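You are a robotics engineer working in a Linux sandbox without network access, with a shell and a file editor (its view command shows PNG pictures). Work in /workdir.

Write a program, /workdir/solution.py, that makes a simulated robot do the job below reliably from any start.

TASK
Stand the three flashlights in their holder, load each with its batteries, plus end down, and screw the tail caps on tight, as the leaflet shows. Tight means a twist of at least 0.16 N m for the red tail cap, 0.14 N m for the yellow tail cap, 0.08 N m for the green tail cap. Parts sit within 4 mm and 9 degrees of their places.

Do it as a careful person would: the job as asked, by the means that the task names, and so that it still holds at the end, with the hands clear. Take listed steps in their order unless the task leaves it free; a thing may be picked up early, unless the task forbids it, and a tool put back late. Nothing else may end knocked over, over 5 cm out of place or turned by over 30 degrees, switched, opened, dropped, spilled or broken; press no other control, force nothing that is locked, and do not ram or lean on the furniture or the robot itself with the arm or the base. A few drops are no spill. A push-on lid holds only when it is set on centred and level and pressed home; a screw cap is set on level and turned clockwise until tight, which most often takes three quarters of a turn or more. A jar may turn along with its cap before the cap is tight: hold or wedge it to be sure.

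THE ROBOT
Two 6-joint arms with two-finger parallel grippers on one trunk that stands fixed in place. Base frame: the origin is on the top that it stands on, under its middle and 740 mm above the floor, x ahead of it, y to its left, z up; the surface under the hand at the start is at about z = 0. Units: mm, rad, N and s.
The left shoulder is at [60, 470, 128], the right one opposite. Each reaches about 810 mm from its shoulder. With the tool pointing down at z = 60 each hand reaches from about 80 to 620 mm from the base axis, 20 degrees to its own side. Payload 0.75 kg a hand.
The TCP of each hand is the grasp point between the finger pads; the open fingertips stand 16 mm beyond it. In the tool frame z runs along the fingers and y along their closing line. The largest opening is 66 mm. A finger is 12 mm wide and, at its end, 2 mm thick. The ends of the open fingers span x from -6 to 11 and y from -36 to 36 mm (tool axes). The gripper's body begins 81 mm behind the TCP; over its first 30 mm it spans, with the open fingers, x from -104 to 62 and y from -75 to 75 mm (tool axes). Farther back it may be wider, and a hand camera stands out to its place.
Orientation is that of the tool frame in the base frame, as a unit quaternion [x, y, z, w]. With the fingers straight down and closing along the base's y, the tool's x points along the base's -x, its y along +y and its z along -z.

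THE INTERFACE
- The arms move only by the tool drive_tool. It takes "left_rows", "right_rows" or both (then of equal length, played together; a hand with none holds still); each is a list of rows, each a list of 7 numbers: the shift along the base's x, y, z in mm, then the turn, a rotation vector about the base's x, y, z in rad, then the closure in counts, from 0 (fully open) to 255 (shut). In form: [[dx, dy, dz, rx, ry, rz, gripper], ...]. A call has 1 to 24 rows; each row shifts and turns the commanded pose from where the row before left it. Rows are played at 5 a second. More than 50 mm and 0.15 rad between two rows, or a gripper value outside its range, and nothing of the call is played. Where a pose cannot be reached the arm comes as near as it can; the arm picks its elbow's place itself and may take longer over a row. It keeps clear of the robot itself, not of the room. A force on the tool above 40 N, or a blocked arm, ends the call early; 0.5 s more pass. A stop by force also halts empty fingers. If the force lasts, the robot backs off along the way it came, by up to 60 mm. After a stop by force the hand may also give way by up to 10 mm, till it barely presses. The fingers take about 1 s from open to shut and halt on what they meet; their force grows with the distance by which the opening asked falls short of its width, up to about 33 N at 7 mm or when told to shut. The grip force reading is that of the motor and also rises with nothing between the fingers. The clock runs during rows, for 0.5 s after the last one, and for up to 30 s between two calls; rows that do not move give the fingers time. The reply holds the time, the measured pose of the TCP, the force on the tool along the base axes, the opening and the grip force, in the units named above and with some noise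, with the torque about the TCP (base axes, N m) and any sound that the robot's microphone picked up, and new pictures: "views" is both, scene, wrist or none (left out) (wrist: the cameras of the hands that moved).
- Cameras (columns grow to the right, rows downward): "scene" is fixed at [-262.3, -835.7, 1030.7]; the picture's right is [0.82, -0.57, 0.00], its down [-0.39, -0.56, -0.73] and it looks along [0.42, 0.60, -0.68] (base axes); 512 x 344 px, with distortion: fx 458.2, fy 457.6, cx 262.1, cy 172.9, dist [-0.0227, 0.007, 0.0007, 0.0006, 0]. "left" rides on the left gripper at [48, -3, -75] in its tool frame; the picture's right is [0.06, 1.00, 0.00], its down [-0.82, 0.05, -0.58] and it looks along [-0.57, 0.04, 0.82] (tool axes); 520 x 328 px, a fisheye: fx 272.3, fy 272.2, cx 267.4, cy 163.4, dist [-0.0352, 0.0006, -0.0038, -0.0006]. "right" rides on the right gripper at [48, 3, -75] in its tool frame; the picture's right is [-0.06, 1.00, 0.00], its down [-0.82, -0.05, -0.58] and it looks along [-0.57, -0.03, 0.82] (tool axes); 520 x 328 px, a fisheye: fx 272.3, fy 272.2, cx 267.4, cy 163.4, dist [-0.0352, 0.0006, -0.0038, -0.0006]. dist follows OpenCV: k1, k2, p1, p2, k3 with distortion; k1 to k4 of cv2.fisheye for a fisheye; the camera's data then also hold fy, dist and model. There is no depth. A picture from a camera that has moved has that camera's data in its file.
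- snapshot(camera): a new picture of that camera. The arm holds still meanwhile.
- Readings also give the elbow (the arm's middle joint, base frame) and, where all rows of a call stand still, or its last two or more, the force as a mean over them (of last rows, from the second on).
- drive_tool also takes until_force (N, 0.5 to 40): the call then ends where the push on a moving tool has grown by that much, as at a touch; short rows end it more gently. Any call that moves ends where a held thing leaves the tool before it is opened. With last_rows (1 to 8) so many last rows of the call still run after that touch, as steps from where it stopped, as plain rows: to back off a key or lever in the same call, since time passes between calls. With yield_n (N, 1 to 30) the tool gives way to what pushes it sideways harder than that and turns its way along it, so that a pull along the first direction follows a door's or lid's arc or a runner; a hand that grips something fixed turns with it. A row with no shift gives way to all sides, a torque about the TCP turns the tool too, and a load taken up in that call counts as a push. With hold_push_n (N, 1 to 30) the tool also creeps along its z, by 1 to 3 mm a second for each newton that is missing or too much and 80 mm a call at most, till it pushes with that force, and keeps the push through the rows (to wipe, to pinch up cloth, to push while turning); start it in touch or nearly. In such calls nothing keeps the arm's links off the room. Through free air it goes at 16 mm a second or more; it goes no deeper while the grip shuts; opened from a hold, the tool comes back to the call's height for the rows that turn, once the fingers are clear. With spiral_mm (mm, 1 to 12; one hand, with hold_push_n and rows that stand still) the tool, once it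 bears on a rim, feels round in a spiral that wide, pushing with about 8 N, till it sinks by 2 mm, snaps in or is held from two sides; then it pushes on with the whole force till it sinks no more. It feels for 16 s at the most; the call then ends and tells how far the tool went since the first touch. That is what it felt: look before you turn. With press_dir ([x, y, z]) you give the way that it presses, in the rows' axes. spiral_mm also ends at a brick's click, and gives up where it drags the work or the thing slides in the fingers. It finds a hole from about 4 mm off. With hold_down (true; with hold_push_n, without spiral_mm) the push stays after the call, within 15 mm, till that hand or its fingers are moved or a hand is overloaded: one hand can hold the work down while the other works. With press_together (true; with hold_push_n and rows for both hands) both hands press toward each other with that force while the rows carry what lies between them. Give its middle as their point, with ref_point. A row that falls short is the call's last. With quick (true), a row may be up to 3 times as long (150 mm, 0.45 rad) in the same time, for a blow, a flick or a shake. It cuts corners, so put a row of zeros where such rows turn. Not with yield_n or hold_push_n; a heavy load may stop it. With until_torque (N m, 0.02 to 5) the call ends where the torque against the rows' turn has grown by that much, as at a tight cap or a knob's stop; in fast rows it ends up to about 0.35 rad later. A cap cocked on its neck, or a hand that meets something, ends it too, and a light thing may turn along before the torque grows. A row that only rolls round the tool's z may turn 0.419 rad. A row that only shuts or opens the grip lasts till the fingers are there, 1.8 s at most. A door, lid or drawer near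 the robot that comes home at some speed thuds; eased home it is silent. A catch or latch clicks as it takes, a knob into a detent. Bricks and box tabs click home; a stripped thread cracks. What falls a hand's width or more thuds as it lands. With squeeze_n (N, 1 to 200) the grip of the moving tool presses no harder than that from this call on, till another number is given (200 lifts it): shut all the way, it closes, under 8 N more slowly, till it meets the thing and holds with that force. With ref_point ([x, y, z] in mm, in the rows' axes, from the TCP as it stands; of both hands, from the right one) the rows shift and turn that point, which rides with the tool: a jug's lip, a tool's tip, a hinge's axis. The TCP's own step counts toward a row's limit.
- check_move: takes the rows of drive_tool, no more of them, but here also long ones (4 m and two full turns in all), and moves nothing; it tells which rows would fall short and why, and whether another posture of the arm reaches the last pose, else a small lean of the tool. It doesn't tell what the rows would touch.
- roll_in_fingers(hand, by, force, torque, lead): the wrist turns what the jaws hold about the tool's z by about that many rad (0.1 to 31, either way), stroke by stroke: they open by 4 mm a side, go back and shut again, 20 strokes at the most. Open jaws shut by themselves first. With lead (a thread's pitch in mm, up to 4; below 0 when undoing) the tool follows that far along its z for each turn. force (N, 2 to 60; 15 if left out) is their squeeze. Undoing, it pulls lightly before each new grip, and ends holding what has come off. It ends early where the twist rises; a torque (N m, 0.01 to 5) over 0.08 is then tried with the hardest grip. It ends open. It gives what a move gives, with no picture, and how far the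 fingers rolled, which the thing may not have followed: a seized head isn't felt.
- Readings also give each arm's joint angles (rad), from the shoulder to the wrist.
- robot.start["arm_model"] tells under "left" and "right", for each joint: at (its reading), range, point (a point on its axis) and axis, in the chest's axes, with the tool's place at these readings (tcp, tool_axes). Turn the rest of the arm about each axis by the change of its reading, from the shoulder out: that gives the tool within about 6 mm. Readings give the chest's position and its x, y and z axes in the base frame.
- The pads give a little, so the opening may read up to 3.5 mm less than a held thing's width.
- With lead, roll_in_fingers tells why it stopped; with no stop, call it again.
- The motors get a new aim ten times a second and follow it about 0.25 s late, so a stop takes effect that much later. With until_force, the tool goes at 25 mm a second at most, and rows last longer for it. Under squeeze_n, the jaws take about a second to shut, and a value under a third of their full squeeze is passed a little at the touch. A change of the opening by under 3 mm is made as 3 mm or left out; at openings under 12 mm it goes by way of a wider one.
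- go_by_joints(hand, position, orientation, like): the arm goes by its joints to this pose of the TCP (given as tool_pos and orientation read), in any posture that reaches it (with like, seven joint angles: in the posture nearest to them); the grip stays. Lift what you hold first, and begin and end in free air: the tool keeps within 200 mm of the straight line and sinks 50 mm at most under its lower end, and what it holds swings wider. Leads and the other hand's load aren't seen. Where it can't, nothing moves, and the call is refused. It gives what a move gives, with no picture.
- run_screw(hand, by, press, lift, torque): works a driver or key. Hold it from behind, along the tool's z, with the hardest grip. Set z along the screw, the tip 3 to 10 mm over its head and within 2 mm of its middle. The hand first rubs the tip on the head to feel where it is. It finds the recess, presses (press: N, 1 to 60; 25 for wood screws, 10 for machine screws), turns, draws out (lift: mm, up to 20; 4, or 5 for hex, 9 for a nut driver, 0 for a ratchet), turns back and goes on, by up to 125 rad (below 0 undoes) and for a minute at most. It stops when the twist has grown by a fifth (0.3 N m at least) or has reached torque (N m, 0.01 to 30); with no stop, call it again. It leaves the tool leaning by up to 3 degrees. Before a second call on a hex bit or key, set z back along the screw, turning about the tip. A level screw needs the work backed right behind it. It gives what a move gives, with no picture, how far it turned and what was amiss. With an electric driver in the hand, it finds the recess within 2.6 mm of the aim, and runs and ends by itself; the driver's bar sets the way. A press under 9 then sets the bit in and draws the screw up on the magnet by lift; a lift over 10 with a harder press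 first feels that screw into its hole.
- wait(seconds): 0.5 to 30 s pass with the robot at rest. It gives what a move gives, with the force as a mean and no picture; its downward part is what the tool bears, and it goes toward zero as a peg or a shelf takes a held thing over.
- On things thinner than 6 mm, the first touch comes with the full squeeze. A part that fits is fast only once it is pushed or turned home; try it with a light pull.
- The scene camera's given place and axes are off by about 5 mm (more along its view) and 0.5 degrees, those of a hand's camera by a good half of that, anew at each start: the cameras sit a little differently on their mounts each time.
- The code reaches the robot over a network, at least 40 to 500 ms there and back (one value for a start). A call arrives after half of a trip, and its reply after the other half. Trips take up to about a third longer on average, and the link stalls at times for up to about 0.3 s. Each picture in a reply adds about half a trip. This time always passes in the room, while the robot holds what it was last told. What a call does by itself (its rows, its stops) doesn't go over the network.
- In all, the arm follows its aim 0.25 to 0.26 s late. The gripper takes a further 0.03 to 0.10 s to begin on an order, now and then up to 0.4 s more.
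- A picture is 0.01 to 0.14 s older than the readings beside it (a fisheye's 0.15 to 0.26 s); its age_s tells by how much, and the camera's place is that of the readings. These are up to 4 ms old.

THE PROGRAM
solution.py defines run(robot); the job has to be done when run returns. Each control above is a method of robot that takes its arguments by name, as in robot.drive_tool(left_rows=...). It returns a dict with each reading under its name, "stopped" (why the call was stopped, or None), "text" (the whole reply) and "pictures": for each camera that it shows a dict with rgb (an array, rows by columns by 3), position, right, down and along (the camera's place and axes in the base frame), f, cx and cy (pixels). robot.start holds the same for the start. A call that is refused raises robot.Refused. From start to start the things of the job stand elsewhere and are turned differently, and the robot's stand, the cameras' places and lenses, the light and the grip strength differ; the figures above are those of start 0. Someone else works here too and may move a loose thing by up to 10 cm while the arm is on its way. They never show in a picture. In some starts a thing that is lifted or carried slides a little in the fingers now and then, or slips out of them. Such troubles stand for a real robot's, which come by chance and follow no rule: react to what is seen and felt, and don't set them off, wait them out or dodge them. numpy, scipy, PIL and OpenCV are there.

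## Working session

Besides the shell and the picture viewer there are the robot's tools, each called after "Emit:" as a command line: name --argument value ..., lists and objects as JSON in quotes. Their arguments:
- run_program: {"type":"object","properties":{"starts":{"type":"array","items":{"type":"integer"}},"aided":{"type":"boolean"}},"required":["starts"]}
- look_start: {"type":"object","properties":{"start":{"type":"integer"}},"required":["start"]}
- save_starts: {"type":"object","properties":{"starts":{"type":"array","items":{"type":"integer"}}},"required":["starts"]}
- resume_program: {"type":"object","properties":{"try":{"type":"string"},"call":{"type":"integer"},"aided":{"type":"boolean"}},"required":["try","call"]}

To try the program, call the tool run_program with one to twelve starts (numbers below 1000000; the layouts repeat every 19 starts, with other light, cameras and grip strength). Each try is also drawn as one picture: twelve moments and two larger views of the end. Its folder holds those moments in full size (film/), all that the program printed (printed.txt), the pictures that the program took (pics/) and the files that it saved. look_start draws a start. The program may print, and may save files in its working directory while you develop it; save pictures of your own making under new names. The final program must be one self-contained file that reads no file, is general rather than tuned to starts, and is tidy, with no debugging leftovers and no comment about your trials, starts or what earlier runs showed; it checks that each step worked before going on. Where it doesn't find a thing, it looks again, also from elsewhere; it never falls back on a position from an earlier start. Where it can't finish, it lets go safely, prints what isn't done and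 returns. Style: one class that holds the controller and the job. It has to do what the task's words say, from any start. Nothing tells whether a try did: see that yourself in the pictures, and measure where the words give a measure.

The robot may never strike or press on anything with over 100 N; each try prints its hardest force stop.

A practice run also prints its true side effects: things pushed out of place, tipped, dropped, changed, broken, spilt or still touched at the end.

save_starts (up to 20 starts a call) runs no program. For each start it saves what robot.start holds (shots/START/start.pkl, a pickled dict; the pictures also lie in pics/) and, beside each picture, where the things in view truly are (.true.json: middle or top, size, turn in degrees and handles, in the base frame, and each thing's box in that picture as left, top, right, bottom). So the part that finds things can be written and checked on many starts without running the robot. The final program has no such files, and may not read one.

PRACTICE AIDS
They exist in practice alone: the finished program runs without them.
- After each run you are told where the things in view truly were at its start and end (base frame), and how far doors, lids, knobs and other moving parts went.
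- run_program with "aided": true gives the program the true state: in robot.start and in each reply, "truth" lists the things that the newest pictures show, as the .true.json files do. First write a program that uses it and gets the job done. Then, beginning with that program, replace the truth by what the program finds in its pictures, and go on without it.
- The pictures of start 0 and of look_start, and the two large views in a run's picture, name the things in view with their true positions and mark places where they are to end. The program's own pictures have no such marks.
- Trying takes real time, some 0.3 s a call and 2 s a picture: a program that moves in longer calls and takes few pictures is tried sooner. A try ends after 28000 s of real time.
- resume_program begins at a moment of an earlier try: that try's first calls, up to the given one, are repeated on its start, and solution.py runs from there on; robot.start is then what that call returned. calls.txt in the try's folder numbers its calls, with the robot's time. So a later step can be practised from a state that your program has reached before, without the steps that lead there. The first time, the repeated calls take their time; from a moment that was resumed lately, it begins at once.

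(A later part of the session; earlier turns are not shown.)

View /workdir/v/lay.png

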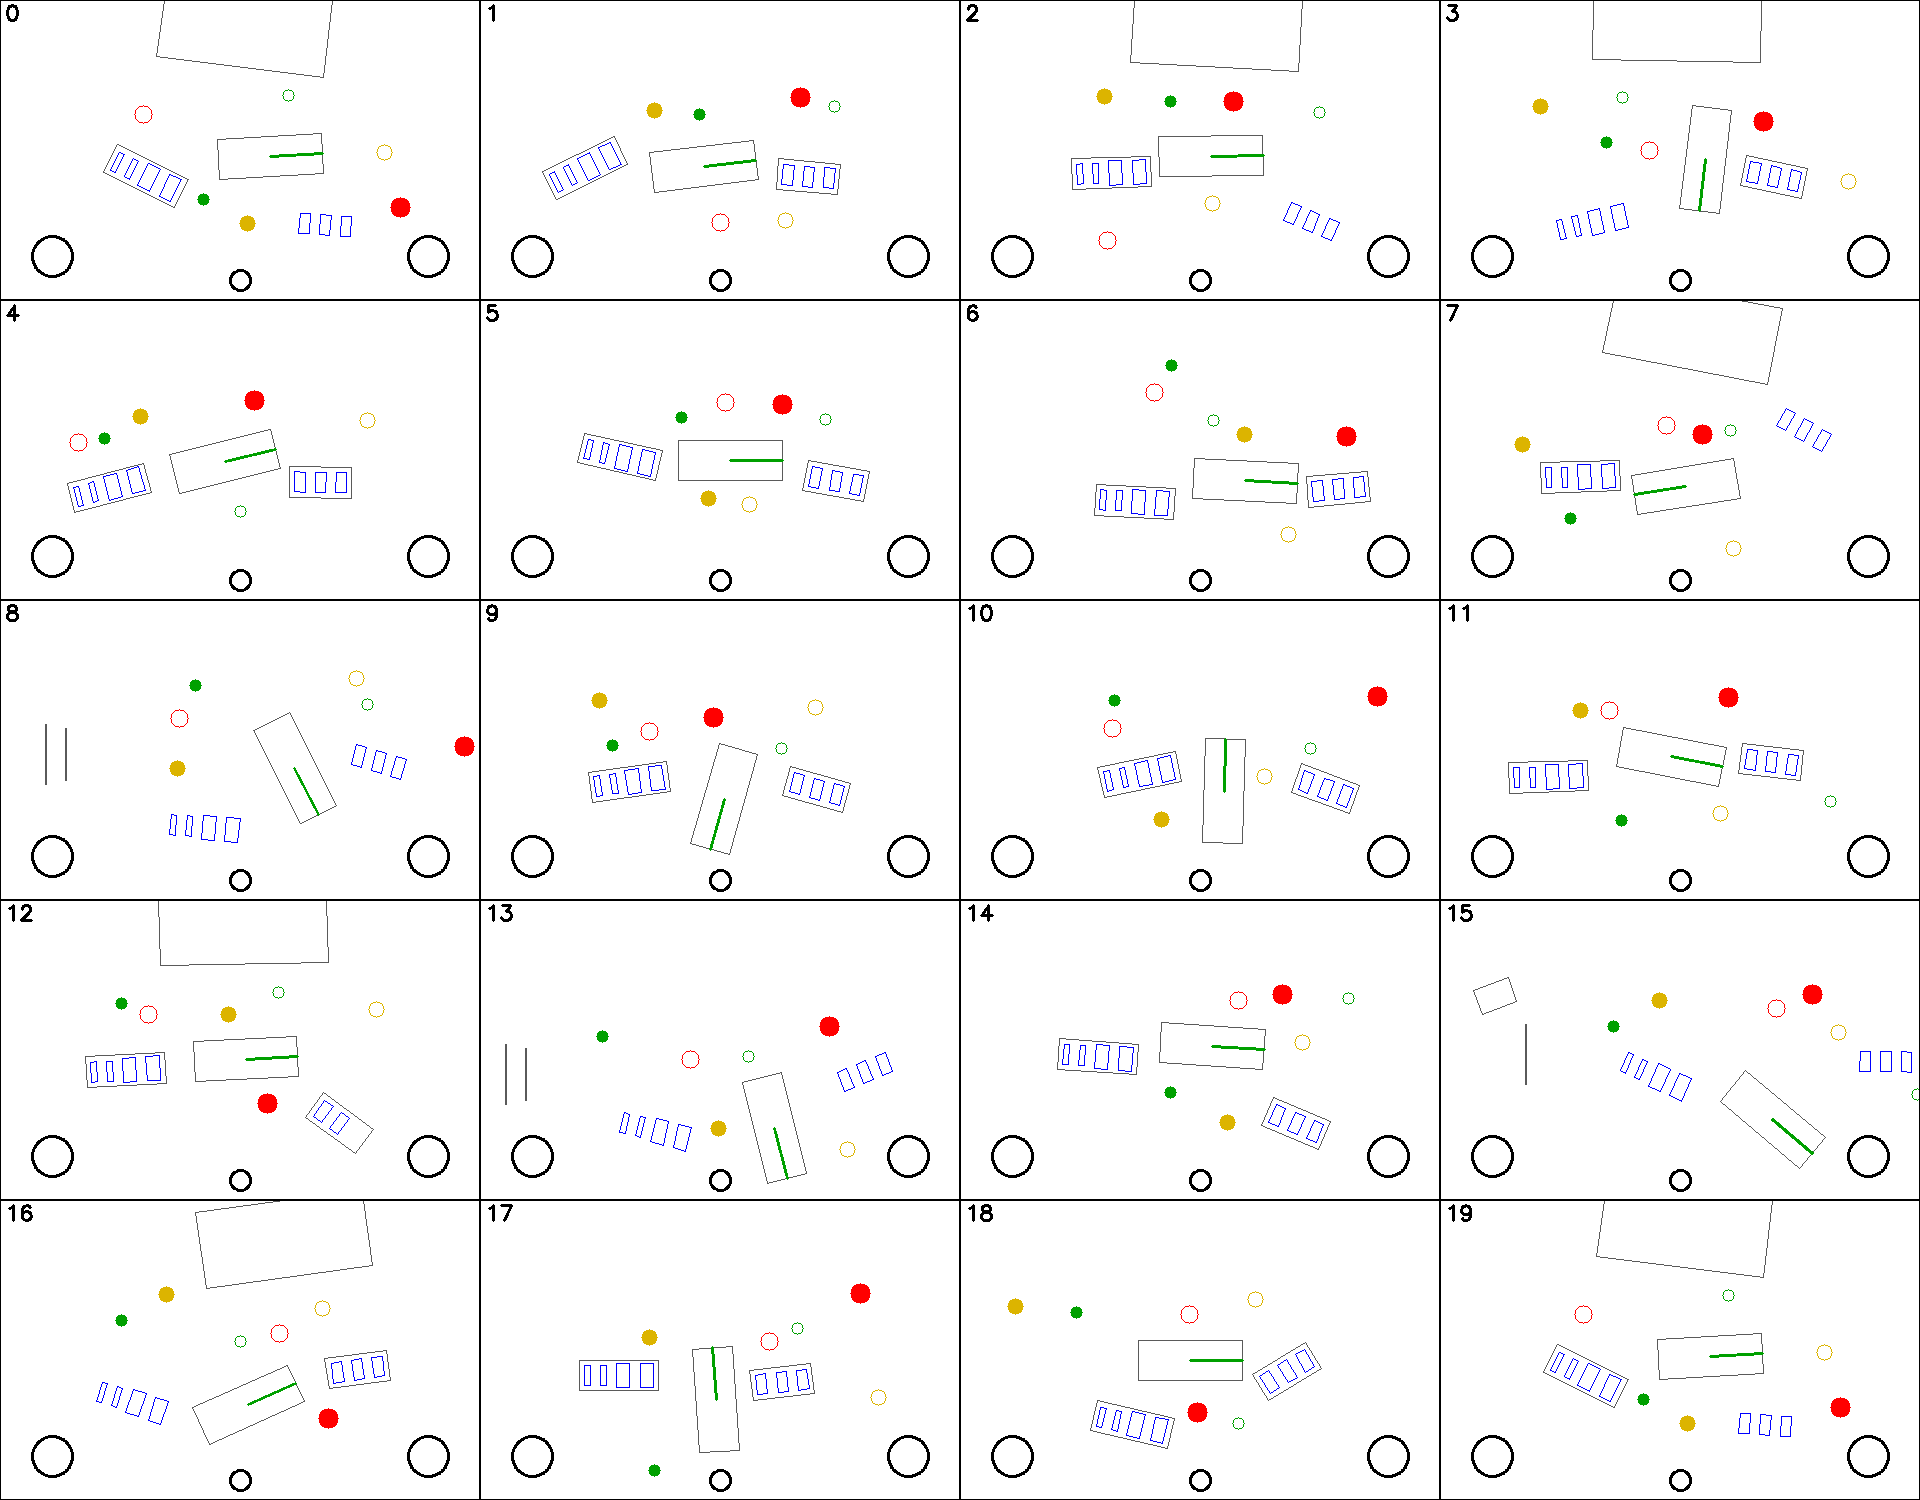

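View /workdir/v/sheet1.png

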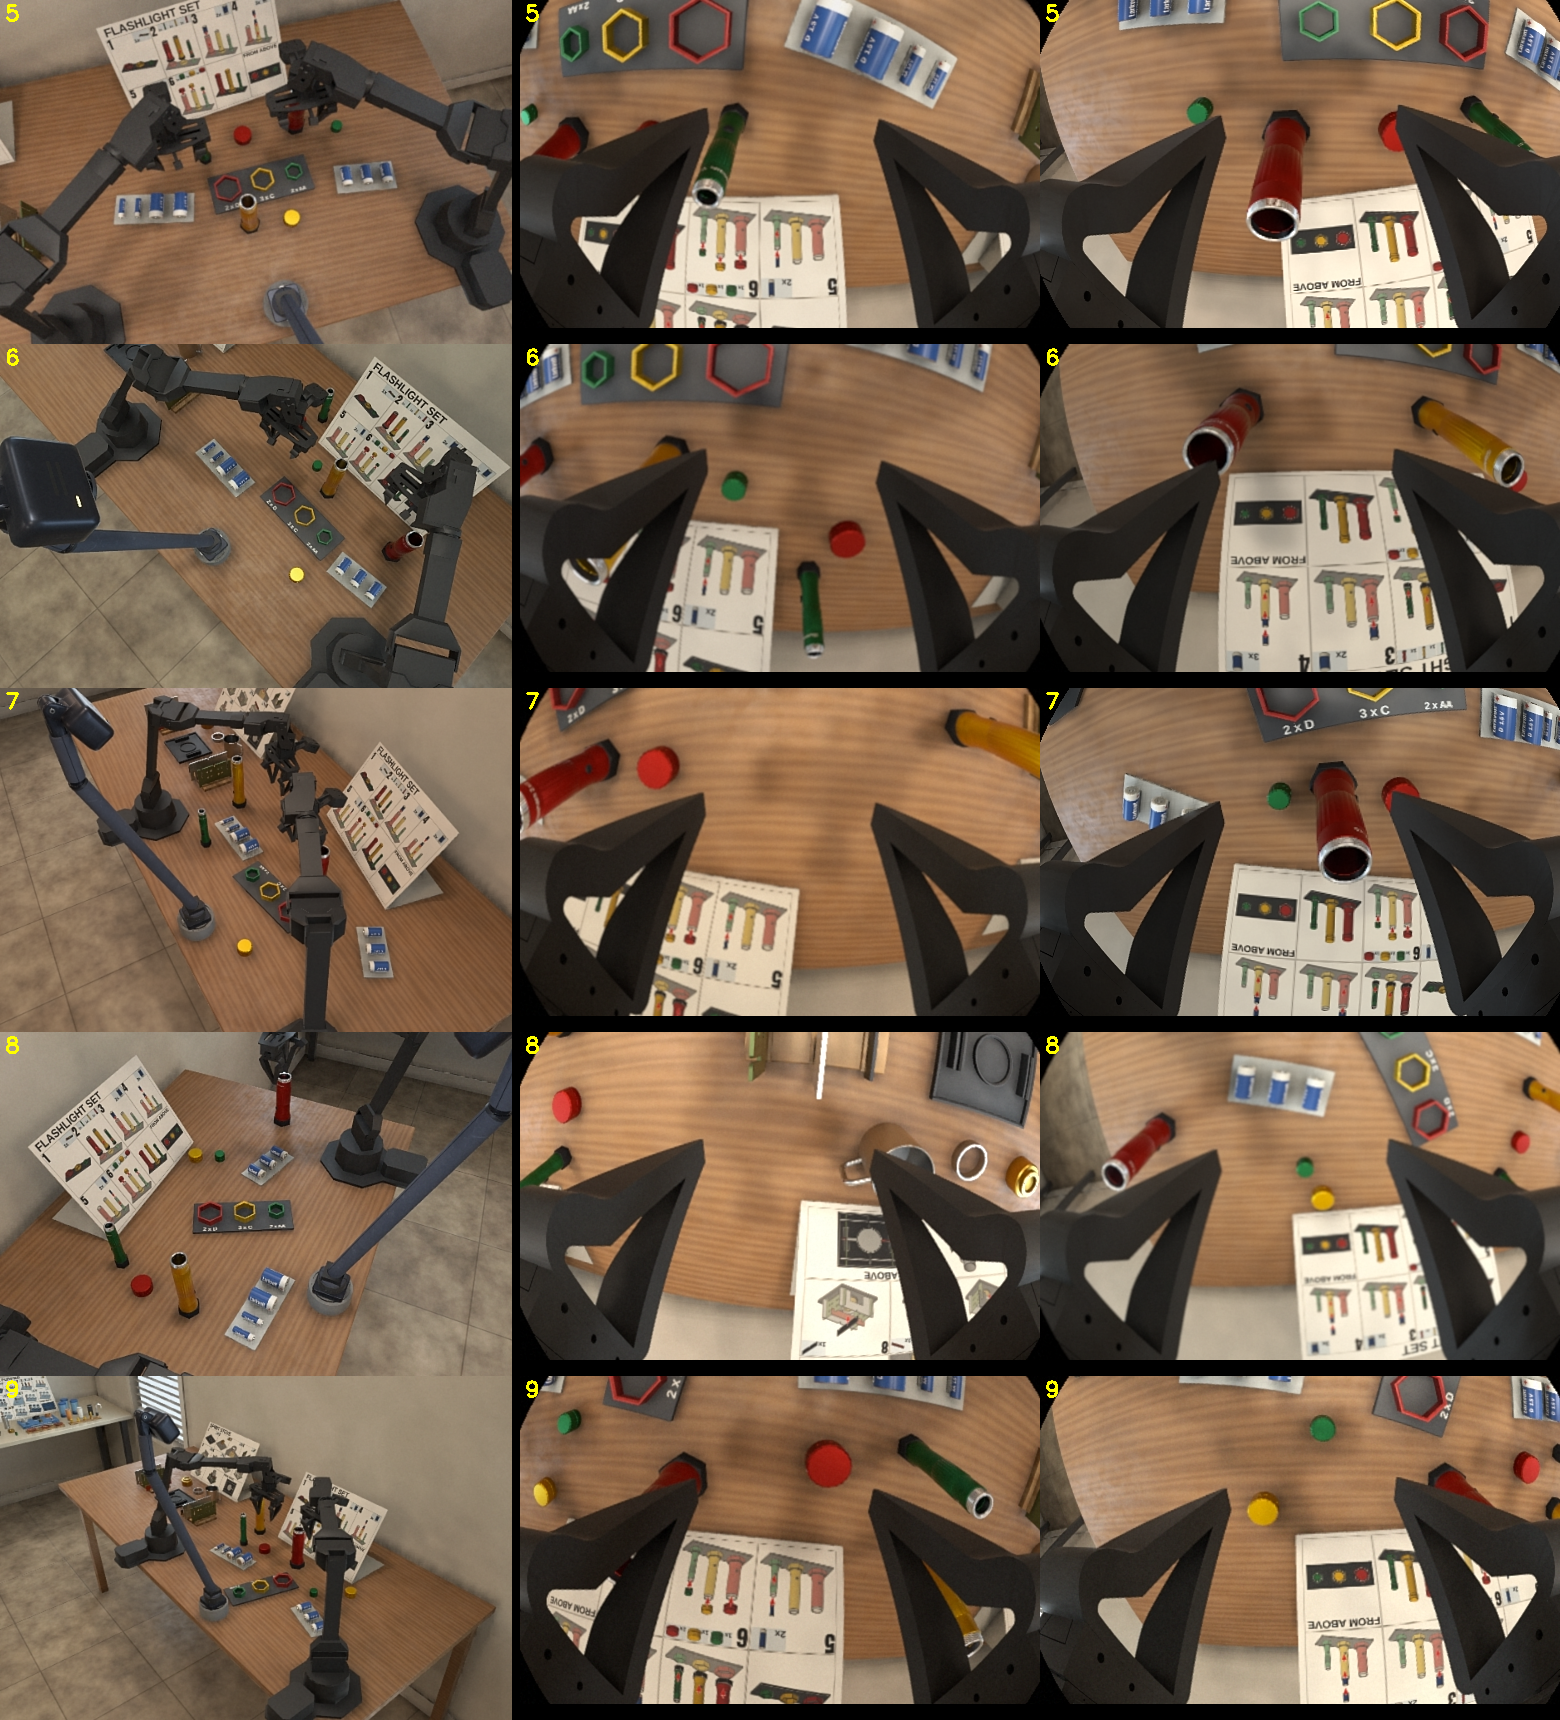

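```bash
cd /workdir; cat > dev/base.py <<'E'
import numpy as np, cv2, pickle, time
from scipy.spatial.transform import Rotation as Rot
SIDE={'left':1.0,'right':-1.0}
Z=np.array([0.,0,1])
def rx(a): c,s=np.cos(a),np.sin(a); return np.array([[1,0,0],[0,c,-s],[0,s,c]])
def ry(a): c,s=np.cos(a),np.sin(a); return np.array([[c,0,s],[0,1,0],[-s,0,c]])
def rz(a): c,s=np.cos(a),np.sin(a); return np.array([[c,-s,0],[s,c,0],[0,0,1]])
def rv(v): return Rot.from_rotvec(v).as_matrix()
def lg(R): return Rot.from_matrix(R).as_rotvec()
C=np.array([[0,0,1.],[0,1,0],[-1,0,0]])
def canon(hand,j):
    s=-SIDE[hand]
    return np.array([s*j[0],j[1],j[3],s*j[4],j[5],s*j[6]])
def uncanon(hand,q):
    s=-SIDE[hand]
    return [s*q[0],q[1],0.0,q[2],s*q[3],q[4],s*q[5]]
LO=np.array([-3.054,-1.815,0.035,-3.054,-1.833,-3.054]); HI=np.array([3.054,1.222,3.107,3.054,2.199,3.054])
def fk(hand,q):
    sh=np.array([60,470*SIDE[hand],128.])
    A=rz(q[0]); el=sh+A@ry(q[1])@np.array([59.55,0,300])
    B=A@ry(q[1]+q[2]-np.pi/2); wr=el+300*B[:,0]
    R=B@rx(q[3])@ry(q[4])@rx(q[5])@C
    return wr+199.7*R[:,2],R
def ik(hand,p,R):
    sh=np.array([60,470*SIDE[hand],128.]); w=p-199.7*R[:,2]-sh
    q0=np.arctan2(w[1],w[0]); r=np.hypot(w[0],w[1]); d=np.hypot(r,w[2]); a=np.hypot(59.55,300); b=300
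    if d>a+b-0.5 or d<100: return []
    up=np.arctan2(r,w[2])-np.arccos((a*a+d*d-b*b)/(2*a*d))
    q1=up-np.arctan2(59.55,300)
    f=np.array([r-a*np.sin(up),w[2]-a*np.cos(up)]); pit=np.arctan2(-f[1],f[0]); q2=pit-q1+np.pi/2
    M=(rz(q0)@ry(pit)).T@R@C.T
    out=[]
    for s in(1,-1):
        q4=s*np.arccos(np.clip(M[0,0],-1,1))
        q3=np.arctan2(s*M[1,0],-s*M[2,0]); q5=np.arctan2(s*M[0,1],s*M[0,2])
        q=np.array([q0,q1,q2,q3,q4,q5])
        if np.all(q>LO)and np.all(q<HI): out.append(q)
    return out
def tool(az,tilt=0,roll=0):
    """fingers lean by tilt toward azimuth az; roll 0: camera on the lower/near side"""
    return rz(az)@ry(np.pi/2-tilt)@rx(roll)@C
class X:
    def __init__(s,robot):
        s.r=robot; s.last=robot.start; s.log=[('start',{},robot.start)]
        s.cmd={h:s.pose(h) for h in SIDE}; s.grip={h:0 for h in SIDE}
    def pose(s,h): return np.array(s.last[h+'_tool_pos'],float),Rot.from_quat(s.last[h+'_orientation']).as_matrix()
    def q(s,h): return canon(h,s.last[h+'_joint angles'])
    def call(s,name,tag=None,**k):
        r=getattr(s.r,name)(**k)
        if 'left_tool_pos' in r: s.last=r
        s.log.append((name,dict(k,tag=tag,cmd={h:(v[0].copy(),v[1].copy()) for h,v in s.cmd.items()}),r)); return r
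    def rows(s,h,poses,grip=None,tag=None,still=0,**k):
        if grip is not None: s.grip[h]=grip
        rows=[]; p0,R0=s.cmd[h]
        for p,R in poses:
            rows.append([*map(float,p-p0),*map(float,lg(R@R0.T)),s.grip[h]]); p0,R0=p,R
        rows+= [[0,0,0,0,0,0,s.grip[h]]]*still
        s.cmd[h]=(p0,R0)
        for i in range(0,len(rows),24):
            kk=dict(k)
            if i+24<len(rows): kk.pop('views',None)
            r=s.call('drive_tool',tag,**{h+'_rows':rows[i:i+24]},**kk)
            if r['stopped']: print('STOP',tag,r['stopped']); break
        return r
    def line(s,h,p,R=None,step=40,ang=0.12,**k):
        p0,R0=s.cmd[h]; p=np.array(p,float); R=R0 if R is None else R; w=lg(R@R0.T)
        n=int(max(1,np.ceil(np.linalg.norm(p-p0)/step),np.ceil(np.linalg.norm(w)/ang)))
        return s.rows(h,[(p0+(p-p0)*i/n,rv(w*i/n)@R0) for i in range(1,n+1)],**k)
    def joint(s,h,p,R,**k):
        p=np.array(p,float)
        q0=min(ik(h,*s.cmd[h]),key=lambda q:np.abs(q-s.q(h)).sum()); sol=ik(h,p,R)
        if not sol: print('no ik',h,p); return None
        q1=min(sol,key=lambda q:np.abs(q-q0).sum())
        for n in range(1,200):
            P=[fk(h,q0+(q1-q0)*i/n) for i in range(n+1)]
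            if all(np.linalg.norm(a[0]-b[0])<45 and np.linalg.norm(lg(a[1]@b[1].T))<0.14 for a,b in zip(P,P[1:])): break
        return s.rows(h,P[1:],**k)
    def snap(s,h,tag=None): return s.call('snapshot',tag,camera=h)
    def save(s): pickle.dump(s.log,open('log.pkl','wb'))
E
python3 - <<'E'
import sys; sys.path.insert(0,'/workdir/dev')
from base import *
for s in (0,1,8,13):
  d=pickle.load(open(f'/workdir/shots/{s}/start.pkl','rb'))
  for h in SIDE:
    q=canon(h,d['arm_model'][h]['at']); p,R=fk(h,q)
    print(p-np.array(d['arm_model'][h]['tcp'])-[0,0,128], p-d[h+'_tool_pos'], lg(R@Rot.from_quat(d[h+'_orientation']).as_matrix().T).round(4), np.abs(ik(h,p,R)[0]-q).max())
print(tool(0))
E
cat > dev/e1.py <<'E'

def run(robot):
    x=X(robot)
    try:
        t=time.time()
        # leaflet
        x.line('left',[333,150,300])
        for y in (110,-10,-110):
          for z,xx in ((230,520),(130,470)):
            x.joint('left',[xx-30,y+20,z+20],tool(np.radians(-20),np.radians(25)),still=2,tag='leaf'); x.snap('left','leaf')
        x.joint('left',[380,200,300],tool(-0.6,0.2),still=2)
        # step response
        for ax in range(3):
            for sg in (1,-1):
                for i in range(8):
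                    p,R=x.cmd['left']; p=p.copy(); p[ax]+=sg*1.5
                    x.line('left',p,tag='step')
                    print(ax,sg,(x.pose('left')[0]-x.cmd['left'][0]).round(1),x.pose('left')[0],np.degrees(lg(x.pose('left')[1]@R.T)).round(2),x.last['left_contact_force'],x.last['time'])
        print(x.last['text'])
        r=x.snap('scene'); print(r['text'])
        print(time.time()-t)
    finally:
        x.save()
E
cat dev/base.py dev/e1.py > solution.py
```

```text
[-0.0307559   0.01448351 -0.02880855] [0.0692441  0.11448351 0.07119145] [0.0015 0.0011 0.0002] 2.220446049250313e-16
[-0.07460327 -0.04005534  0.01526834] [-0.07460327 -0.04005534  0.01526834] [-0.0006  0.0008 -0.    ] 2.7755575615628914e-16
[-0.07567598 -0.02054172 -0.02920299] [-0.07567598 -0.12054172 -0.02920299] [ 0.0006 -0.0003 -0.0011] 8.881784197001252e-16
[-0.07115549 -0.02103342 -0.01345229] [ 0.02884451 -0.12103342  0.08654771] [-0.0011  0.0001  0.0002] 2.220446049250313e-16
[-0.03985823 -0.02090619 -0.00051102] [ 0.06014177 -0.22090619 -0.10051102] [ 0.0002  0.0025 -0.0013] 4.440892098500626e-16
[-0.04068734  0.00653737 -0.04844922] [-0.14068734  0.00653737  0.05155078] [-0.0001  0.0012 -0.0002] 4.440892098500626e-16
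[-3.93694397e-02 -5.78720130e-05  1.44423904e-02] [ 3.60630560e-01 -5.78720130e-05  1.44423904e-02] [-0.0008  0.0021 -0.0014] 2.220446049250313e-16
[-0.12245974 -0.00335238 -0.07281542] [-0.02245974 -0.20335238 -0.17281542] [0.0005 0.0006 0.0003] 1.6653345369377348e-16
[[-1.000000e+00  0.000000e+00  6.123234e-17]
 [ 0.000000e+00  1.000000e+00  0.000000e+00]
 [-6.123234e-17  0.000000e+00 -1.000000e+00]]
```

Emit:
run_program --starts '[0]' --aided true

```text
start 0: the program ran to its end; ended at 51 s after 60 calls; force stops 0; side effects: none; picture: runs/003_start0/film.png
truly, at the start (base frame, mm): flashlight holder middle [309.0, -76.0, 14.0], turned -87.0 degrees; red flashlight middle [181.0, -400.0, 84.0], turned -123.0 degrees; d cell middle [256.0, 227.0, 22.0], turned -116.0 degrees; d cell middle [230.0, 174.0, 22.0], turned -116.0 degrees; yellow flashlight middle [142.0, -18.0, 98.0], turned 9.0 degrees; c cell middle [141.0, -162.0, 18.0], turned -94.0 degrees; c cell middle [138.0, -213.0, 18.0], turned -94.0 degrees; c cell middle [134.0, -265.0, 18.0], turned -94.0 degrees; green flashlight middle [201.0, 92.0, 73.0], turned 47.0 degrees; penlight cell middle [294.0, 307.0, 12.0], turned -116.0 degrees; penlight cell middle [277.0, 271.0, 12.0], turned -116.0 degrees; red tail cap middle [414.0, 241.0, 12.0], turned 117.0 degrees; yellow tail cap middle [320.0, -360.0, 12.0], turned -141.0 degrees; green tail cap middle [461.0, -121.0, 12.0], turned -170.0 degrees; battery rest middle [260.0, 235.0, 4.0], turned -116.0 degrees; flashlight leaflet middle [628.0, -12.0, 133.0], turned -97.0 degrees
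truly, at the end (base frame, mm): flashlight holder middle [309.0, -76.0, 14.0], turned -87.0 degrees; red flashlight middle [181.0, -400.0, 84.0], turned -123.0 degrees; d cell middle [256.0, 227.0, 22.0], turned -116.0 degrees; d cell middle [230.0, 174.0, 22.0], turned -116.0 degrees; yellow flashlight middle [142.0, -18.0, 98.0], turned 9.0 degrees; c cell middle [141.0, -162.0, 18.0], turned -94.0 degrees; c cell middle [138.0, -213.0, 18.0], turned -94.0 degrees; c cell middle [134.0, -265.0, 18.0], turned -94.0 degrees; green flashlight middle [201.0, 92.0, 73.0], turned 47.0 degrees; penlight cell middle [294.0, 307.0, 12.0], turned -116.0 degrees; penlight cell middle [277.0, 271.0, 12.0], turned -116.0 degrees; red tail cap middle [414.0, 241.0, 12.0], turned 117.0 degrees; yellow tail cap middle [320.0, -360.0, 12.0], turned -141.0 degrees; green tail cap middle [461.0, -121.0, 12.0], turned -170.0 degrees; battery rest middle [260.0, 235.0, 4.0], turned -116.0 degrees; flashlight leaflet middle [628.0, -12.0, 133.0], turned -97.0 degrees
 -3.3] 33.5
1 -1 [ 0.9  0.7 -2.3] [380.9 205.2 297.7] [-0.06  1.5  -0.18] [-4.0, 3.0, -5.7] 34.4
1 -1 [ 0.6  1.4 -2.2] [380.6 204.4 297.8] [-0.09  1.39 -0.18] [-3.3, 3.3, -4.7] 35.2
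1 -1 [ 0.3  1.5 -0.3] [380.3 203.  299.7] [-0.38  1.24 -0.19] [-3.6, 4.9, -5.3] 36.0
1 -1 [-0.5  1.3  0.8] [379.5 201.3 300.8] [-0.41  1.13 -0.19] [-6.3, 5.4, -6.5] 36.9
2 1 [-0.3  1.   2.7] [379.7 201.  304.2] [-0.62  0.84 -0.19] [-5.7, 6.0, -6.2] 37.7
2 1 [-0.5  1.4  2.3] [379.5 201.4 305.3] [-0.62  0.84 -0.19] [-6.1, 5.2, -7.2] 38.5
2 1 [-0.4  0.7  3. ] [379.6 200.7 307.5] [-0.66  0.72 -0.22] [-5.7, 6.2, -6.7] 39.4
2 1 [-0.5  0.6  3.2] [379.5 200.6 309.2] [-0.66  0.72 -0.22] [-6.2, 5.8, -6.9] 40.2
2 1 [-0.7  0.7  3.3] [379.3 200.7 310.8] [-0.66  0.72 -0.22] [-7.0, 4.7, -7.5] 41.1
2 1 [-0.6  0.7  2.7] [379.4 200.7 311.7] [-0.66  0.72 -0.22] [-7.3, 5.7, -6.3] 41.9
2 1 [-1.  1.  3.] [379.  201.  313.5] [-0.66  0.72 -0.22] [-5.7, 6.5, -6.8] 42.7
2 1 [-0.5  0.5  3.3] [379.5 200.5 315.3] [-0.66  0.72 -0.22] [-7.0, 5.8, -7.5] 43.6
2 -1 [-0.3  0.3  4.6] [379.7 200.3 315.1] [-0.66  0.72 -0.22] [-2.7, 4.4, -1.0] 44.4
2 -1 [ 0.1 -0.1  6.2] [380.1 199.9 315.2] [-0.8   0.64 -0.23] [-0.4, 0.5, 2.3] 45.2
2 -1 [ 0.6 -0.4  6.9] [380.6 199.6 314.4] [-0.8   0.64 -0.23] [2.5, -1.7, 4.4] 46.1
2 -1 [ 0.8 -0.5  3.5] [380.8 199.5 309.5] [-0.62  0.84 -0.19] [3.5, -2.7, 5.1] 46.9
2 -1 [ 1.1 -1.   3.5] [381.1 199.  308. ] [-0.62  0.84 -0.19] [3.0, -2.2, 4.7] 47.8
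2 -1 [ 1.5 -1.3  3.8] [381.5 198.7 306.8] [-0.62  0.84 -0.19] [2.3, -1.9, 5.3] 48.6
2 -1 [ 1.5 -1.4  2.1] [381.5 198.6 303.6] [-0.45  1.02 -0.19] [5.8, -3.5, 5.4] 49.4
2 -1 [ 1.6 -1.2  1.6] [381.6 198.8 301.6] [-0.41  1.13 -0.19] [4.4, -3.0, 5.3] 50.3
time: 50.3
left_tool_pos: [381.6, 198.8, 301.6]
left_orientation: [0.295, 0.951, -0.036, 0.087]
left_contact_force: [4.4, -3.0, 5.3]
left_moment: [0.14, 0.18, -0.03]
left_opening: 66.0
left_finger_force: 0.0
left_joint angles: [0.702, 0.117, 0.0, 1.189, -0.002, 1.649, 0.099]
left_elbow: [132.0, 408.9, 419.0]
right_tool_pos: [395.8, -470.1, 207.3]
right_orientation: [-0.002, 1.0, -0.001, -0.004]
right_contact_force: [-0.2, -0.2, -0.3]
right_moment: [0.02, -0.02, 0.02]
right_opening: 66.0
right_finger_force: 0.0
right_joint angles: [0.0, -0.07, 0.0, 1.723, -0.002, 1.497, -0.003]
right_elbow: [98.1, -470.1, 430.9]
left joints allow a turn about the tool's z of: [3.142, -2.967]
chest position: [-0.0, -0.1, 127.9]
chest axes: [[1.0, 0.0, 0.0], [0.0, 1.0, 0.0], [0.0, 0.0, 1.0]]
taken
26.4586443901062
```

```bash
cd /workdir; ls runs/003_start0 runs/003_start0/pics | head -40; head -30 runs/003_start0/printed.txt; head -12 runs/003_start0/calls.txt | cut -c1-200; python3 - <<'E'
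import pickle,cv2,numpy as np
L=pickle.load(open('runs/003_start0/log.pkl','rb'))
ims=[r['pictures']['left']['rgb'] for n,k,r in L if n=='snapshot' and 'left' in r['pictures']]
print([r.keys() for n,k,r in L if n=='snapshot'][0])
ims=[cv2.resize(i[::-1,::-1],None,fx=1.5,fy=1.5,interpolation=cv2.INTER_CUBIC) for i in ims]
cv2.imwrite('v/a.png',np.vstack([np.hstack(ims[i:i+2]) for i in (0,2,4)])[...,::-1])
E
```

```text
runs/003_start0:
calls.txt
film
film.png
log.pkl
pics
printed.txt
solution.py

runs/003_start0/pics:
000_left.json
000_left.png
000_right.json
000_right.png
000_scene.json
000_scene.png
003_left.json
003_left.png
006_left.json
006_left.png
007_left.json
007_left.png
009_left.json
009_left.png
010_left.json
010_left.png
011_left.json
011_left.png
069_scene.json
069_scene.png
no ik left [490.  10. 250.]
no ik left [490. -90. 250.]
no ik left [440. -90. 150.]
0 1 [ 4.6 -2.4 -4.6] [386.1 197.6 295.4] [ 0.01  1.37 -0.02] [2.8, -1.8, 1.1] 10.8
0 1 [ 3.8 -1.5 -4.7] [386.8 198.5 295.3] [ 0.11  1.33 -0.05] [0.3, -1.1, -1.5] 11.6
0 1 [ 2.4 -0.5 -4.4] [386.9 199.5 295.6] [ 0.15  1.45 -0.02] [-3.9, 3.4, -5.9] 12.4
0 1 [ 1.4 -0.2 -2.5] [387.4 199.8 297.5] [-0.03  1.25 -0.05] [-4.2, 3.0, -5.9] 13.3
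0 1 [ 0.6 -0.1 -0.2] [388.1 199.9 299.8] [-0.21  1.07 -0.06] [-5.3, 4.3, -5.7] 14.1
0 1 [-0.3 -0.1  1.1] [388.7 199.9 301.1] [-0.38  0.88 -0.06] [-5.7, 4.2, -6.5] 14.9
0 1 [-0.2  0.5  2.8] [390.3 200.5 302.8] [-0.56  0.7  -0.07] [-6.3, 4.8, -6.1] 15.8
0 1 [-0.1  0.4  2.6] [391.9 200.4 302.6] [-0.57  0.7   0.04] [-7.1, 5.9, -7.5] 16.7
0 -1 [1.5 0.3 2.7] [392.  200.3 302.7] [-0.57  0.7   0.04] [-4.2, 3.1, -3.5] 17.5
0 -1 [2.9 0.3 2.7] [391.9 200.3 302.7] [-0.57  0.7   0.04] [3.3, -2.2, 3.1] 18.3
0 -1 [ 3.5 -0.3  2.7] [391.  199.7 302.7] [-0.56  0.7  -0.07] [3.3, -2.4, 2.8] 19.2
0 -1 [ 3.8 -1.   1.2] [389.8 199.  301.2] [-0.35  0.99 -0.07] [4.9, -4.4, 4.3] 20.0
0 -1 [ 4.4 -0.8 -1. ] [388.9 199.2 299. ] [-0.28  1.21 -0.07] [6.1, -4.2, 5.3] 20.8
0 -1 [ 4.9 -1.3 -2.6] [387.9 198.7 297.4] [-0.06  1.5  -0.18] [6.2, -4.7, 5.8] 21.7
0 -1 [ 5.3 -1.6 -3.9] [386.8 198.4 296.1] [ 0.12  1.69 -0.18] [8.0, -7.3, 5.4] 22.5
0 -1 [ 4.8 -2.  -5.6] [384.8 198.  294.4] [ 0.19  1.91 -0.15] [7.9, -5.7, 6.4] 23.4
1 1 [ 4.4 -3.  -5.3] [384.4 198.5 294.7] [ 0.15  1.8  -0.18] [6.5, -6.6, 6.0] 24.2
1 1 [ 3.6 -3.1 -5.4] [383.6 199.9 294.6] [ 0.15  1.8  -0.18] [5.5, -5.5, 4.2] 25.1
1 1 [ 4.3 -2.9 -5.5] [384.3 201.6 294.5] [ 0.25  1.77 -0.03] [7.6, -7.1, 5.4] 26.0
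1 1 [ 4.3 -3.3 -5.8] [384.3 202.7 294.2] [ 0.25  1.77 -0.03] [6.4, -7.0, 5.7] 26.8
1 1 [ 3.9 -3.5 -4.7] [383.9 204.  295.3] [ 0.22  1.67 -0.02] [6.4, -6.9, 6.5] 27.6
1 1 [ 4.5 -3.4 -4.7] [384.5 205.6 295.3] [ 0.22  1.67 -0.02] [6.6, -5.5, 5.4] 28.5
1 1 [ 4.2 -2.7 -4.5] [384.2 207.8 295.5] [ 0.33  1.63 -0.01] [7.7, -6.5, 5.8] 29.3
1 1 [ 4.3 -2.7 -4.5] [384.3 209.3 295.5] [ 0.33  1.63 -0.01] [7.6, -5.6, 5.3] 30.2
1 -1 [ 4.  -0.9 -4.4] [384.  209.6 295.6] [ 0.25  1.77 -0.03] [3.1, -2.4, 0.6] 31.0
1 -1 [ 3.3 -0.1 -4.2] [383.3 208.9 295.8] [ 0.25  1.77 -0.03] [-0.8, 0.8, -2.5] 31.9
1 -1 [ 2.3  0.1 -4.1] [382.3 207.6 295.9] [ 0.22  1.67 -0.02] [1.5, -1.7, -0.3] 32.7
1 1.2 s drive_tool
2 3.2 s drive_tool
3 3.4 s snapshot
4 5.1 s drive_tool
5 5.2 s snapshot
6 5.4 s snapshot
7 7.1 s drive_tool
8 7.2 s snapshot
9 7.4 s snapshot
10 7.6 s snapshot
11 9.9 s drive_tool
12 10.8 s drive_tool
dict_keys(['stopped', 'text', 'taken', 'truth', 'pictures'])
```

View /workdir/v/a.png

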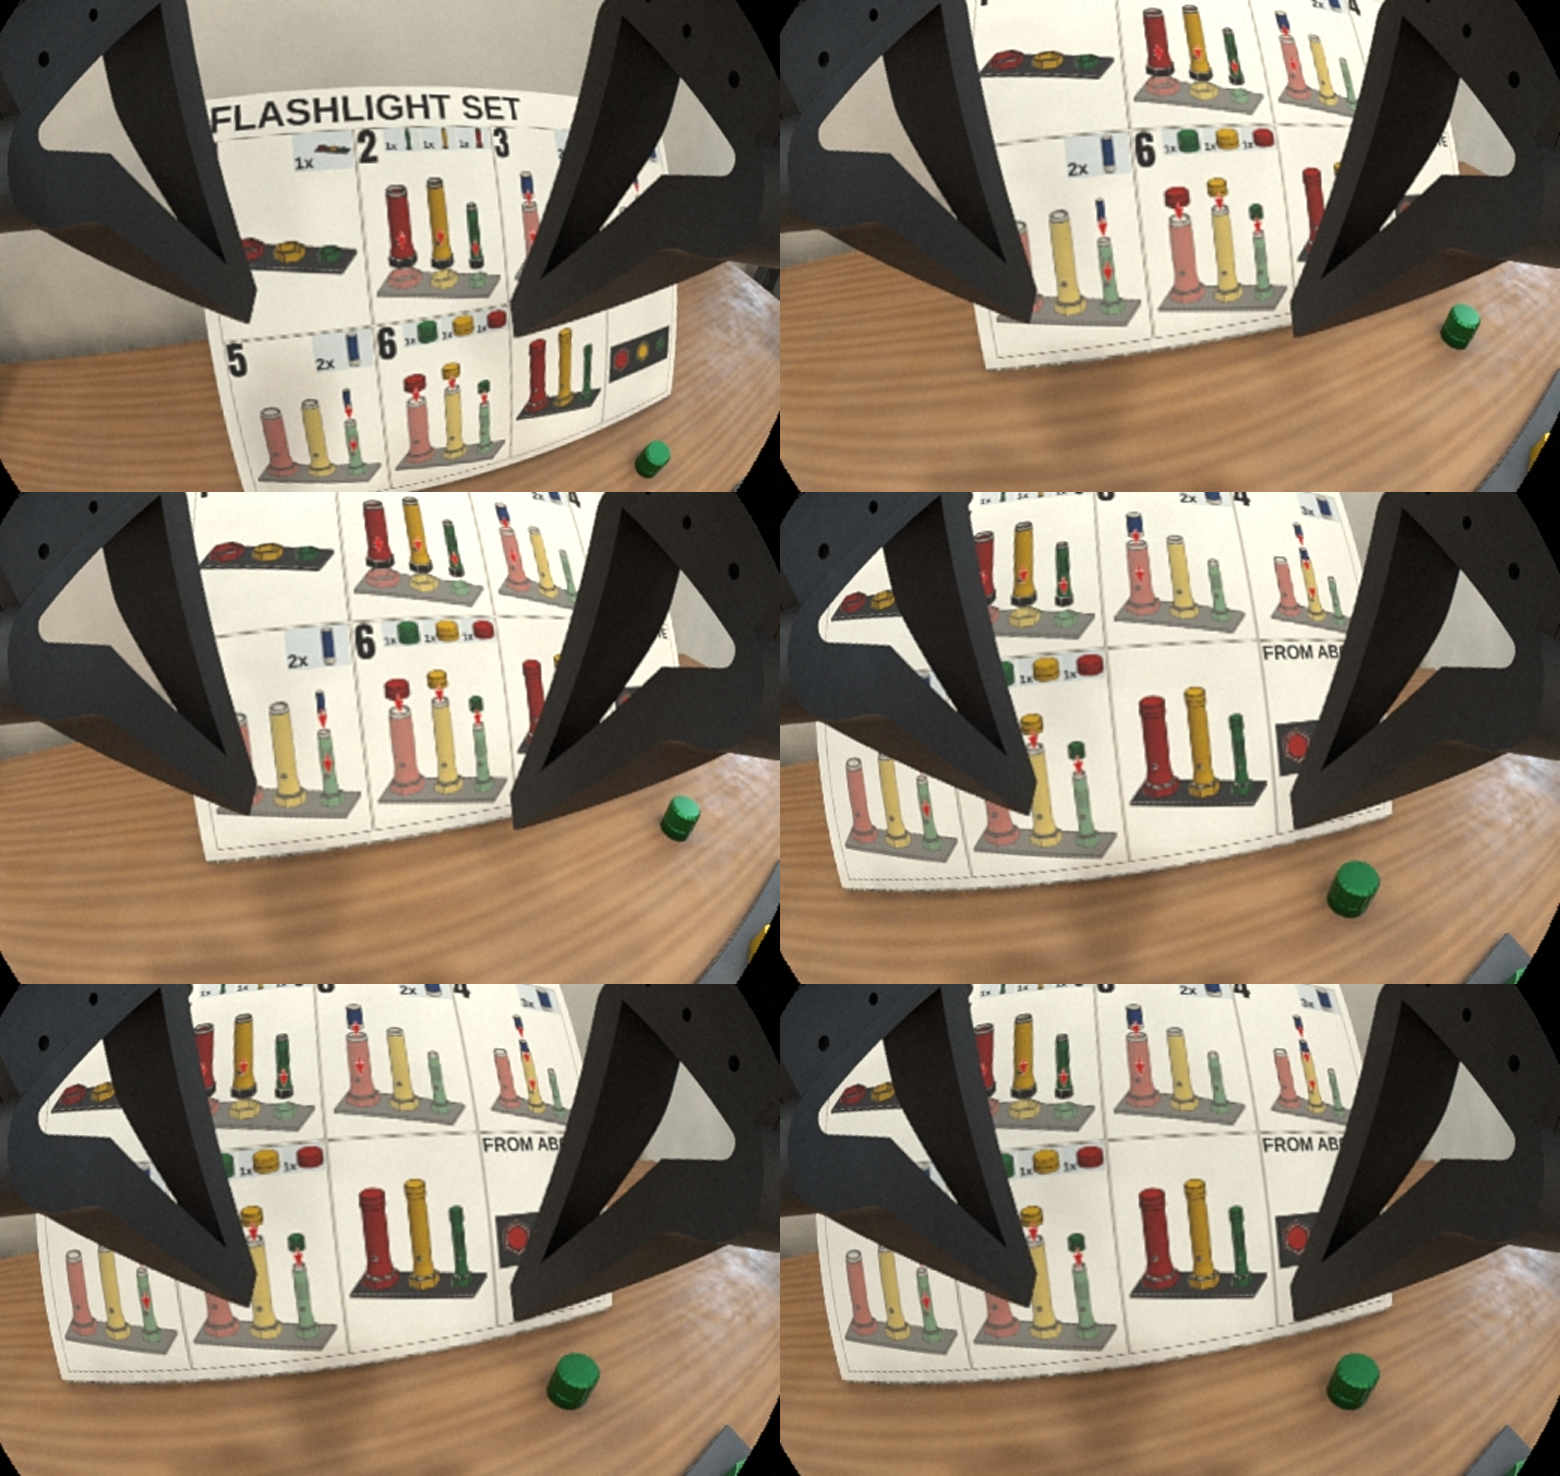

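```bash
cd /workdir; python3 - <<'E'
import sys; sys.path.insert(0,'/workdir/dev')
from base import *
np.set_printoptions(suppress=True,linewidth=200)
L=pickle.load(open('runs/003_start0/log.pkl','rb'))
for n,k,r in L[1:]:
    if n!='drive_tool': continue
    q=canon('left',r['left_joint angles']); qc=min(ik('left',*k['cmd']['left']),key=lambda a:np.abs(a-q).sum())
    print(k['tag'],(qc*1000).round(0),((qc-q)*1000).round(0),(fk('left',q)[0]-r['left_tool_pos']).round(1))
print(L[1][2]['text'])
E
```

```text
None [-865.  281.  951.    0. 1923. -863.] [ -1. -24.  -2.   2.   0.   1.] [ 0.2 -0.1  0.2]
leaf [-726.  406.  994.  161. 1335. -382.] [ -3.  -1.  18.  16. -18.  -8.] [-0.5 -0.2 -0.8]
leaf [-802.  282. 1520.  229.  956. -549.] [ -4. -18.   9.  16. -13. -17.] [-0.  -0.5  0.8]
leaf [-962.  634.  949.  263. 1207. -663.] [ -2.  21. -34.  10.  13.  -5.] [-0.4  0.  -0.2]
None [-711.   99. 1219.   22. 1625. -108.] [-11. -34.  30.  17. -14. -10.] [ 0.2 -0.  -0.6]
step [-709.  103. 1214.   22. 1626. -105.] [-11. -30.  25.  17. -16.  -9.] [ 0.   0.1 -0.6]
step [-706.  107. 1208.   21. 1627. -103.] [-11. -26.  19.  18. -15.  -9.] [-0.1 -0.1 -0.5]
step [-704.  111. 1203.   21. 1629. -100.] [-11. -20.  14.  18. -15.  -9.] [-0.2  0.  -0.1]
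step [-701.  116. 1197.   20. 1630.  -98.] [-10. -15.  15.  17. -18.  -7.] [-0.1  0.3  0.2]
step [-699.  120. 1191.   20. 1631.  -96.] [-10. -11.  16.  17. -18.  -7.] [0.2 0.5 0.1]
step [-696.  124. 1186.   19. 1633.  -93.] [ -7.  -7.  15.  16. -16.  -6.] [-0.   0.2  0.1]
step [-694.  129. 1180.   19. 1634.  -91.] [ -8.  -4.  18.  17. -17.  -5.] [-0.2 -0.2  0.5]
step [-691.  133. 1174.   18. 1636.  -88.] [ -9.  -5.  15.  16. -15.  -6.] [ 0.2  0.4 -0.5]
step [-694.  129. 1180.   19. 1634.  -91.] [-12.  -9.  21.  17. -17.  -9.] [ 0.1  0.5 -0.6]
step [-696.  124. 1186.   19. 1633.  -93.] [-14. -14.  27.  17. -18. -11.] [ 0.2  0.5 -0.6]
step [-699.  120. 1191.   20. 1631.  -96.] [-13. -18.  32.  18. -20. -12.] [ 0.  -0.2 -0.6]
step [-701.  116. 1197.   20. 1630.  -98.] [-13. -22.  35.  18. -21. -11.] [ 0.4  0.1 -0.1]
step [-704.  111. 1203.   21. 1629. -100.] [-15. -27.  34.  19. -22. -11.] [ 0.4  0.1 -0.2]
step [-706.  107. 1208.   21. 1627. -103.] [-13. -29.  33.  19. -24. -14.] [-0.5 -0.1  0.3]
step [-709.  103. 1214.   22. 1626. -105.] [-14. -33.  34.  20. -25. -12.] [-0.4 -0.1  0. ]
step [-711.   99. 1219.   22. 1625. -108.] [-13. -34.  29.  20. -21. -14.] [ 0.2 -0.2 -0.1]
step [-708.   95. 1224.   22. 1624. -105.] [-10. -36.  30.  20. -22. -11.] [ 0.  -0.1 -0.9]
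step [-705.   91. 1229.   21. 1622. -102.] [ -9. -33.  28.  19. -22.  -8.] [ 0.1  0.2 -0. ]
step [-702.   88. 1234.   20. 1621.  -99.] [-11. -34.  30.  18. -23.  -8.] [ 0.2  0.5 -0. ]
step [-699.   84. 1238.   20. 1620.  -96.] [-10. -35.  30.  18. -22.  -7.] [0.3 0.5 0.3]
step [-696.   81. 1243.   19. 1619.  -93.] [ -8. -32.  32.  17. -23.  -6.] [-0.1  0.4  0.7]
step [-693.   77. 1247.   18. 1618.  -90.] [ -9. -36.  34.  16. -24.  -6.] [0.1 0.2 0.1]
step [-690.   74. 1252.   18. 1617.  -87.] [ -9. -32.  32.  16. -24.  -7.] [-0.2  0.2  0.6]
step [-687.   70. 1256.   17. 1616.  -84.] [-10. -35.  33.  17. -25.  -7.] [ 0.1 -0.  -0. ]
step [-690.   74. 1252.   18. 1617.  -87.] [-13. -29.  27.  18. -24. -10.] [-0.1  0.1  0.1]
step [-693.   77. 1247.   18. 1618.  -90.] [-14. -26.  22.  18. -23. -11.] [ 0.1  0.1 -0.1]
step [-696.   81. 1243.   19. 1619.  -93.] [-14. -22.  18.  19. -22. -11.] [ 0.3  0.4 -0.2]
step [-699.   84. 1238.   20. 1620.  -96.] [-11. -19.  13.  20. -21. -10.] [-0.6 -0.4 -0.5]
step [-702.   88. 1234.   20. 1621.  -99.] [-13. -13.  14.  20. -20. -12.] [0.1 0.4 0.4]
step [-705.   91. 1229.   21. 1622. -102.] [-14. -10.   9.  21. -19. -13.] [-0.1  0.6  0.3]
step [-708.   95. 1224.   22. 1624. -105.] [-12.  -6.   9.  22. -17. -12.] [-0.7 -0.   0.1]
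step [-711.   99. 1219.   22. 1625. -108.] [-11.  -4.   8.  20. -16. -10.] [-0.1  0.2 -0.6]
step [-711.  100. 1212.   22. 1630. -108.] [-11.  -3.  13.  20. -16. -10.] [ 0.1  0.2 -0.2]
step [-711.  101. 1205.   22. 1636. -108.] [-11.  -2.   9.  20. -13. -10.] [ 0.1 -0.  -0.4]
step [-711.  103. 1198.   22. 1642. -108.] [ -9.  -3.  15.  20. -14.  -9.] [-0.1 -0.4  0.1]
step [-711.  105. 1191.   22. 1647. -107.] [ -9.  -1.  15.  20. -15.  -8.] [-0.3 -0.   0.4]
step [-711.  106. 1184.   22. 1653. -107.] [ -9.  -2.  15.  20. -16.  -8.] [-0.3  0.   0. ]
step [-711.  108. 1176.   22. 1659. -107.] [ -9.  -2.  14.  20. -15.  -8.] [-0.3 -0.1  0.4]
step [-711.  110. 1169.   22. 1665. -107.] [ -9.  -0.  14.  20. -14.  -8.] [-0.  -0.2  0.7]
step [-711.  111. 1161.   22. 1670. -107.] [ -9.  -4.  16.  20. -16.  -8.] [-0.1 -0.1 -0.3]
step [-711.  110. 1169.   22. 1665. -107.] [ -9.  -5.  26.  20. -21.  -8.] [-0.1 -0.1  0.6]
step [-711.  108. 1176.   22. 1659. -107.] [ -9.  -7.  33.  20. -25.  -8.] [-0.2  0.1  0.6]
step [-711.  106. 1184.   22. 1653. -107.] [ -9.  -9.  37.  20. -26.  -8.] [-0.3  0.   0.3]
step [-711.  105. 1191.   22. 1647. -107.] [ -9. -12.  29.  20. -23.  -8.] [-0.1 -0.2 -0.2]
step [-711.  103. 1198.   22. 1642. -108.] [ -9. -14.  30.  20. -23.  -9.] [-0.1  0.1 -0.5]
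step [-711.  101. 1205.   22. 1636. -108.] [ -9. -16.  34.  20. -24.  -9.] [-0.  -0.  -0.1]
step [-711.  100. 1212.   22. 1630. -108.] [ -9. -17.  29.  20. -23.  -9.] [-0.   0.1 -0.5]
step [-711.   99. 1219.   22. 1625. -108.] [ -9. -18.  30.  20. -24.  -9.] [-0.1 -0.2 -0.3]
time: 1.2
left_tool_pos: [335.2, 147.1, 288.8]
left_orientation: [-0.001, 1.0, 0.015, -0.014]
left_contact_force: [-1.6, 0.6, -4.8]
left_moment: [-0.13, -0.16, 0.01]
left_opening: 66.0
left_finger_force: 0.1
left_joint angles: [0.864, 0.305, 0.0, 0.953, 0.002, 1.923, 0.864]
left_elbow: [154.9, 358.1, 396.0]
right_tool_pos: [395.8, -470.8, 207.0]
right_orientation: [-0.001, 1.0, 0.0, -0.004]
right_contact_force: [3.2, 0.2, 2.0]
right_moment: [0.04, 0.17, -0.02]
right_opening: 66.0
right_finger_force: 0.0
right_joint angles: [-0.002, -0.068, 0.0, 1.723, 0.0, 1.499, -0.005]
right_elbow: [99.1, -469.9, 431.0]
left joints allow a turn about the tool's z of: [3.84, -2.094]
chest position: [-0.0, -0.1, 127.9]
chest axes: [[1.0, 0.0, 0.0], [0.0, 1.0, 0.0], [0.0, 0.0, 1.0]]
```

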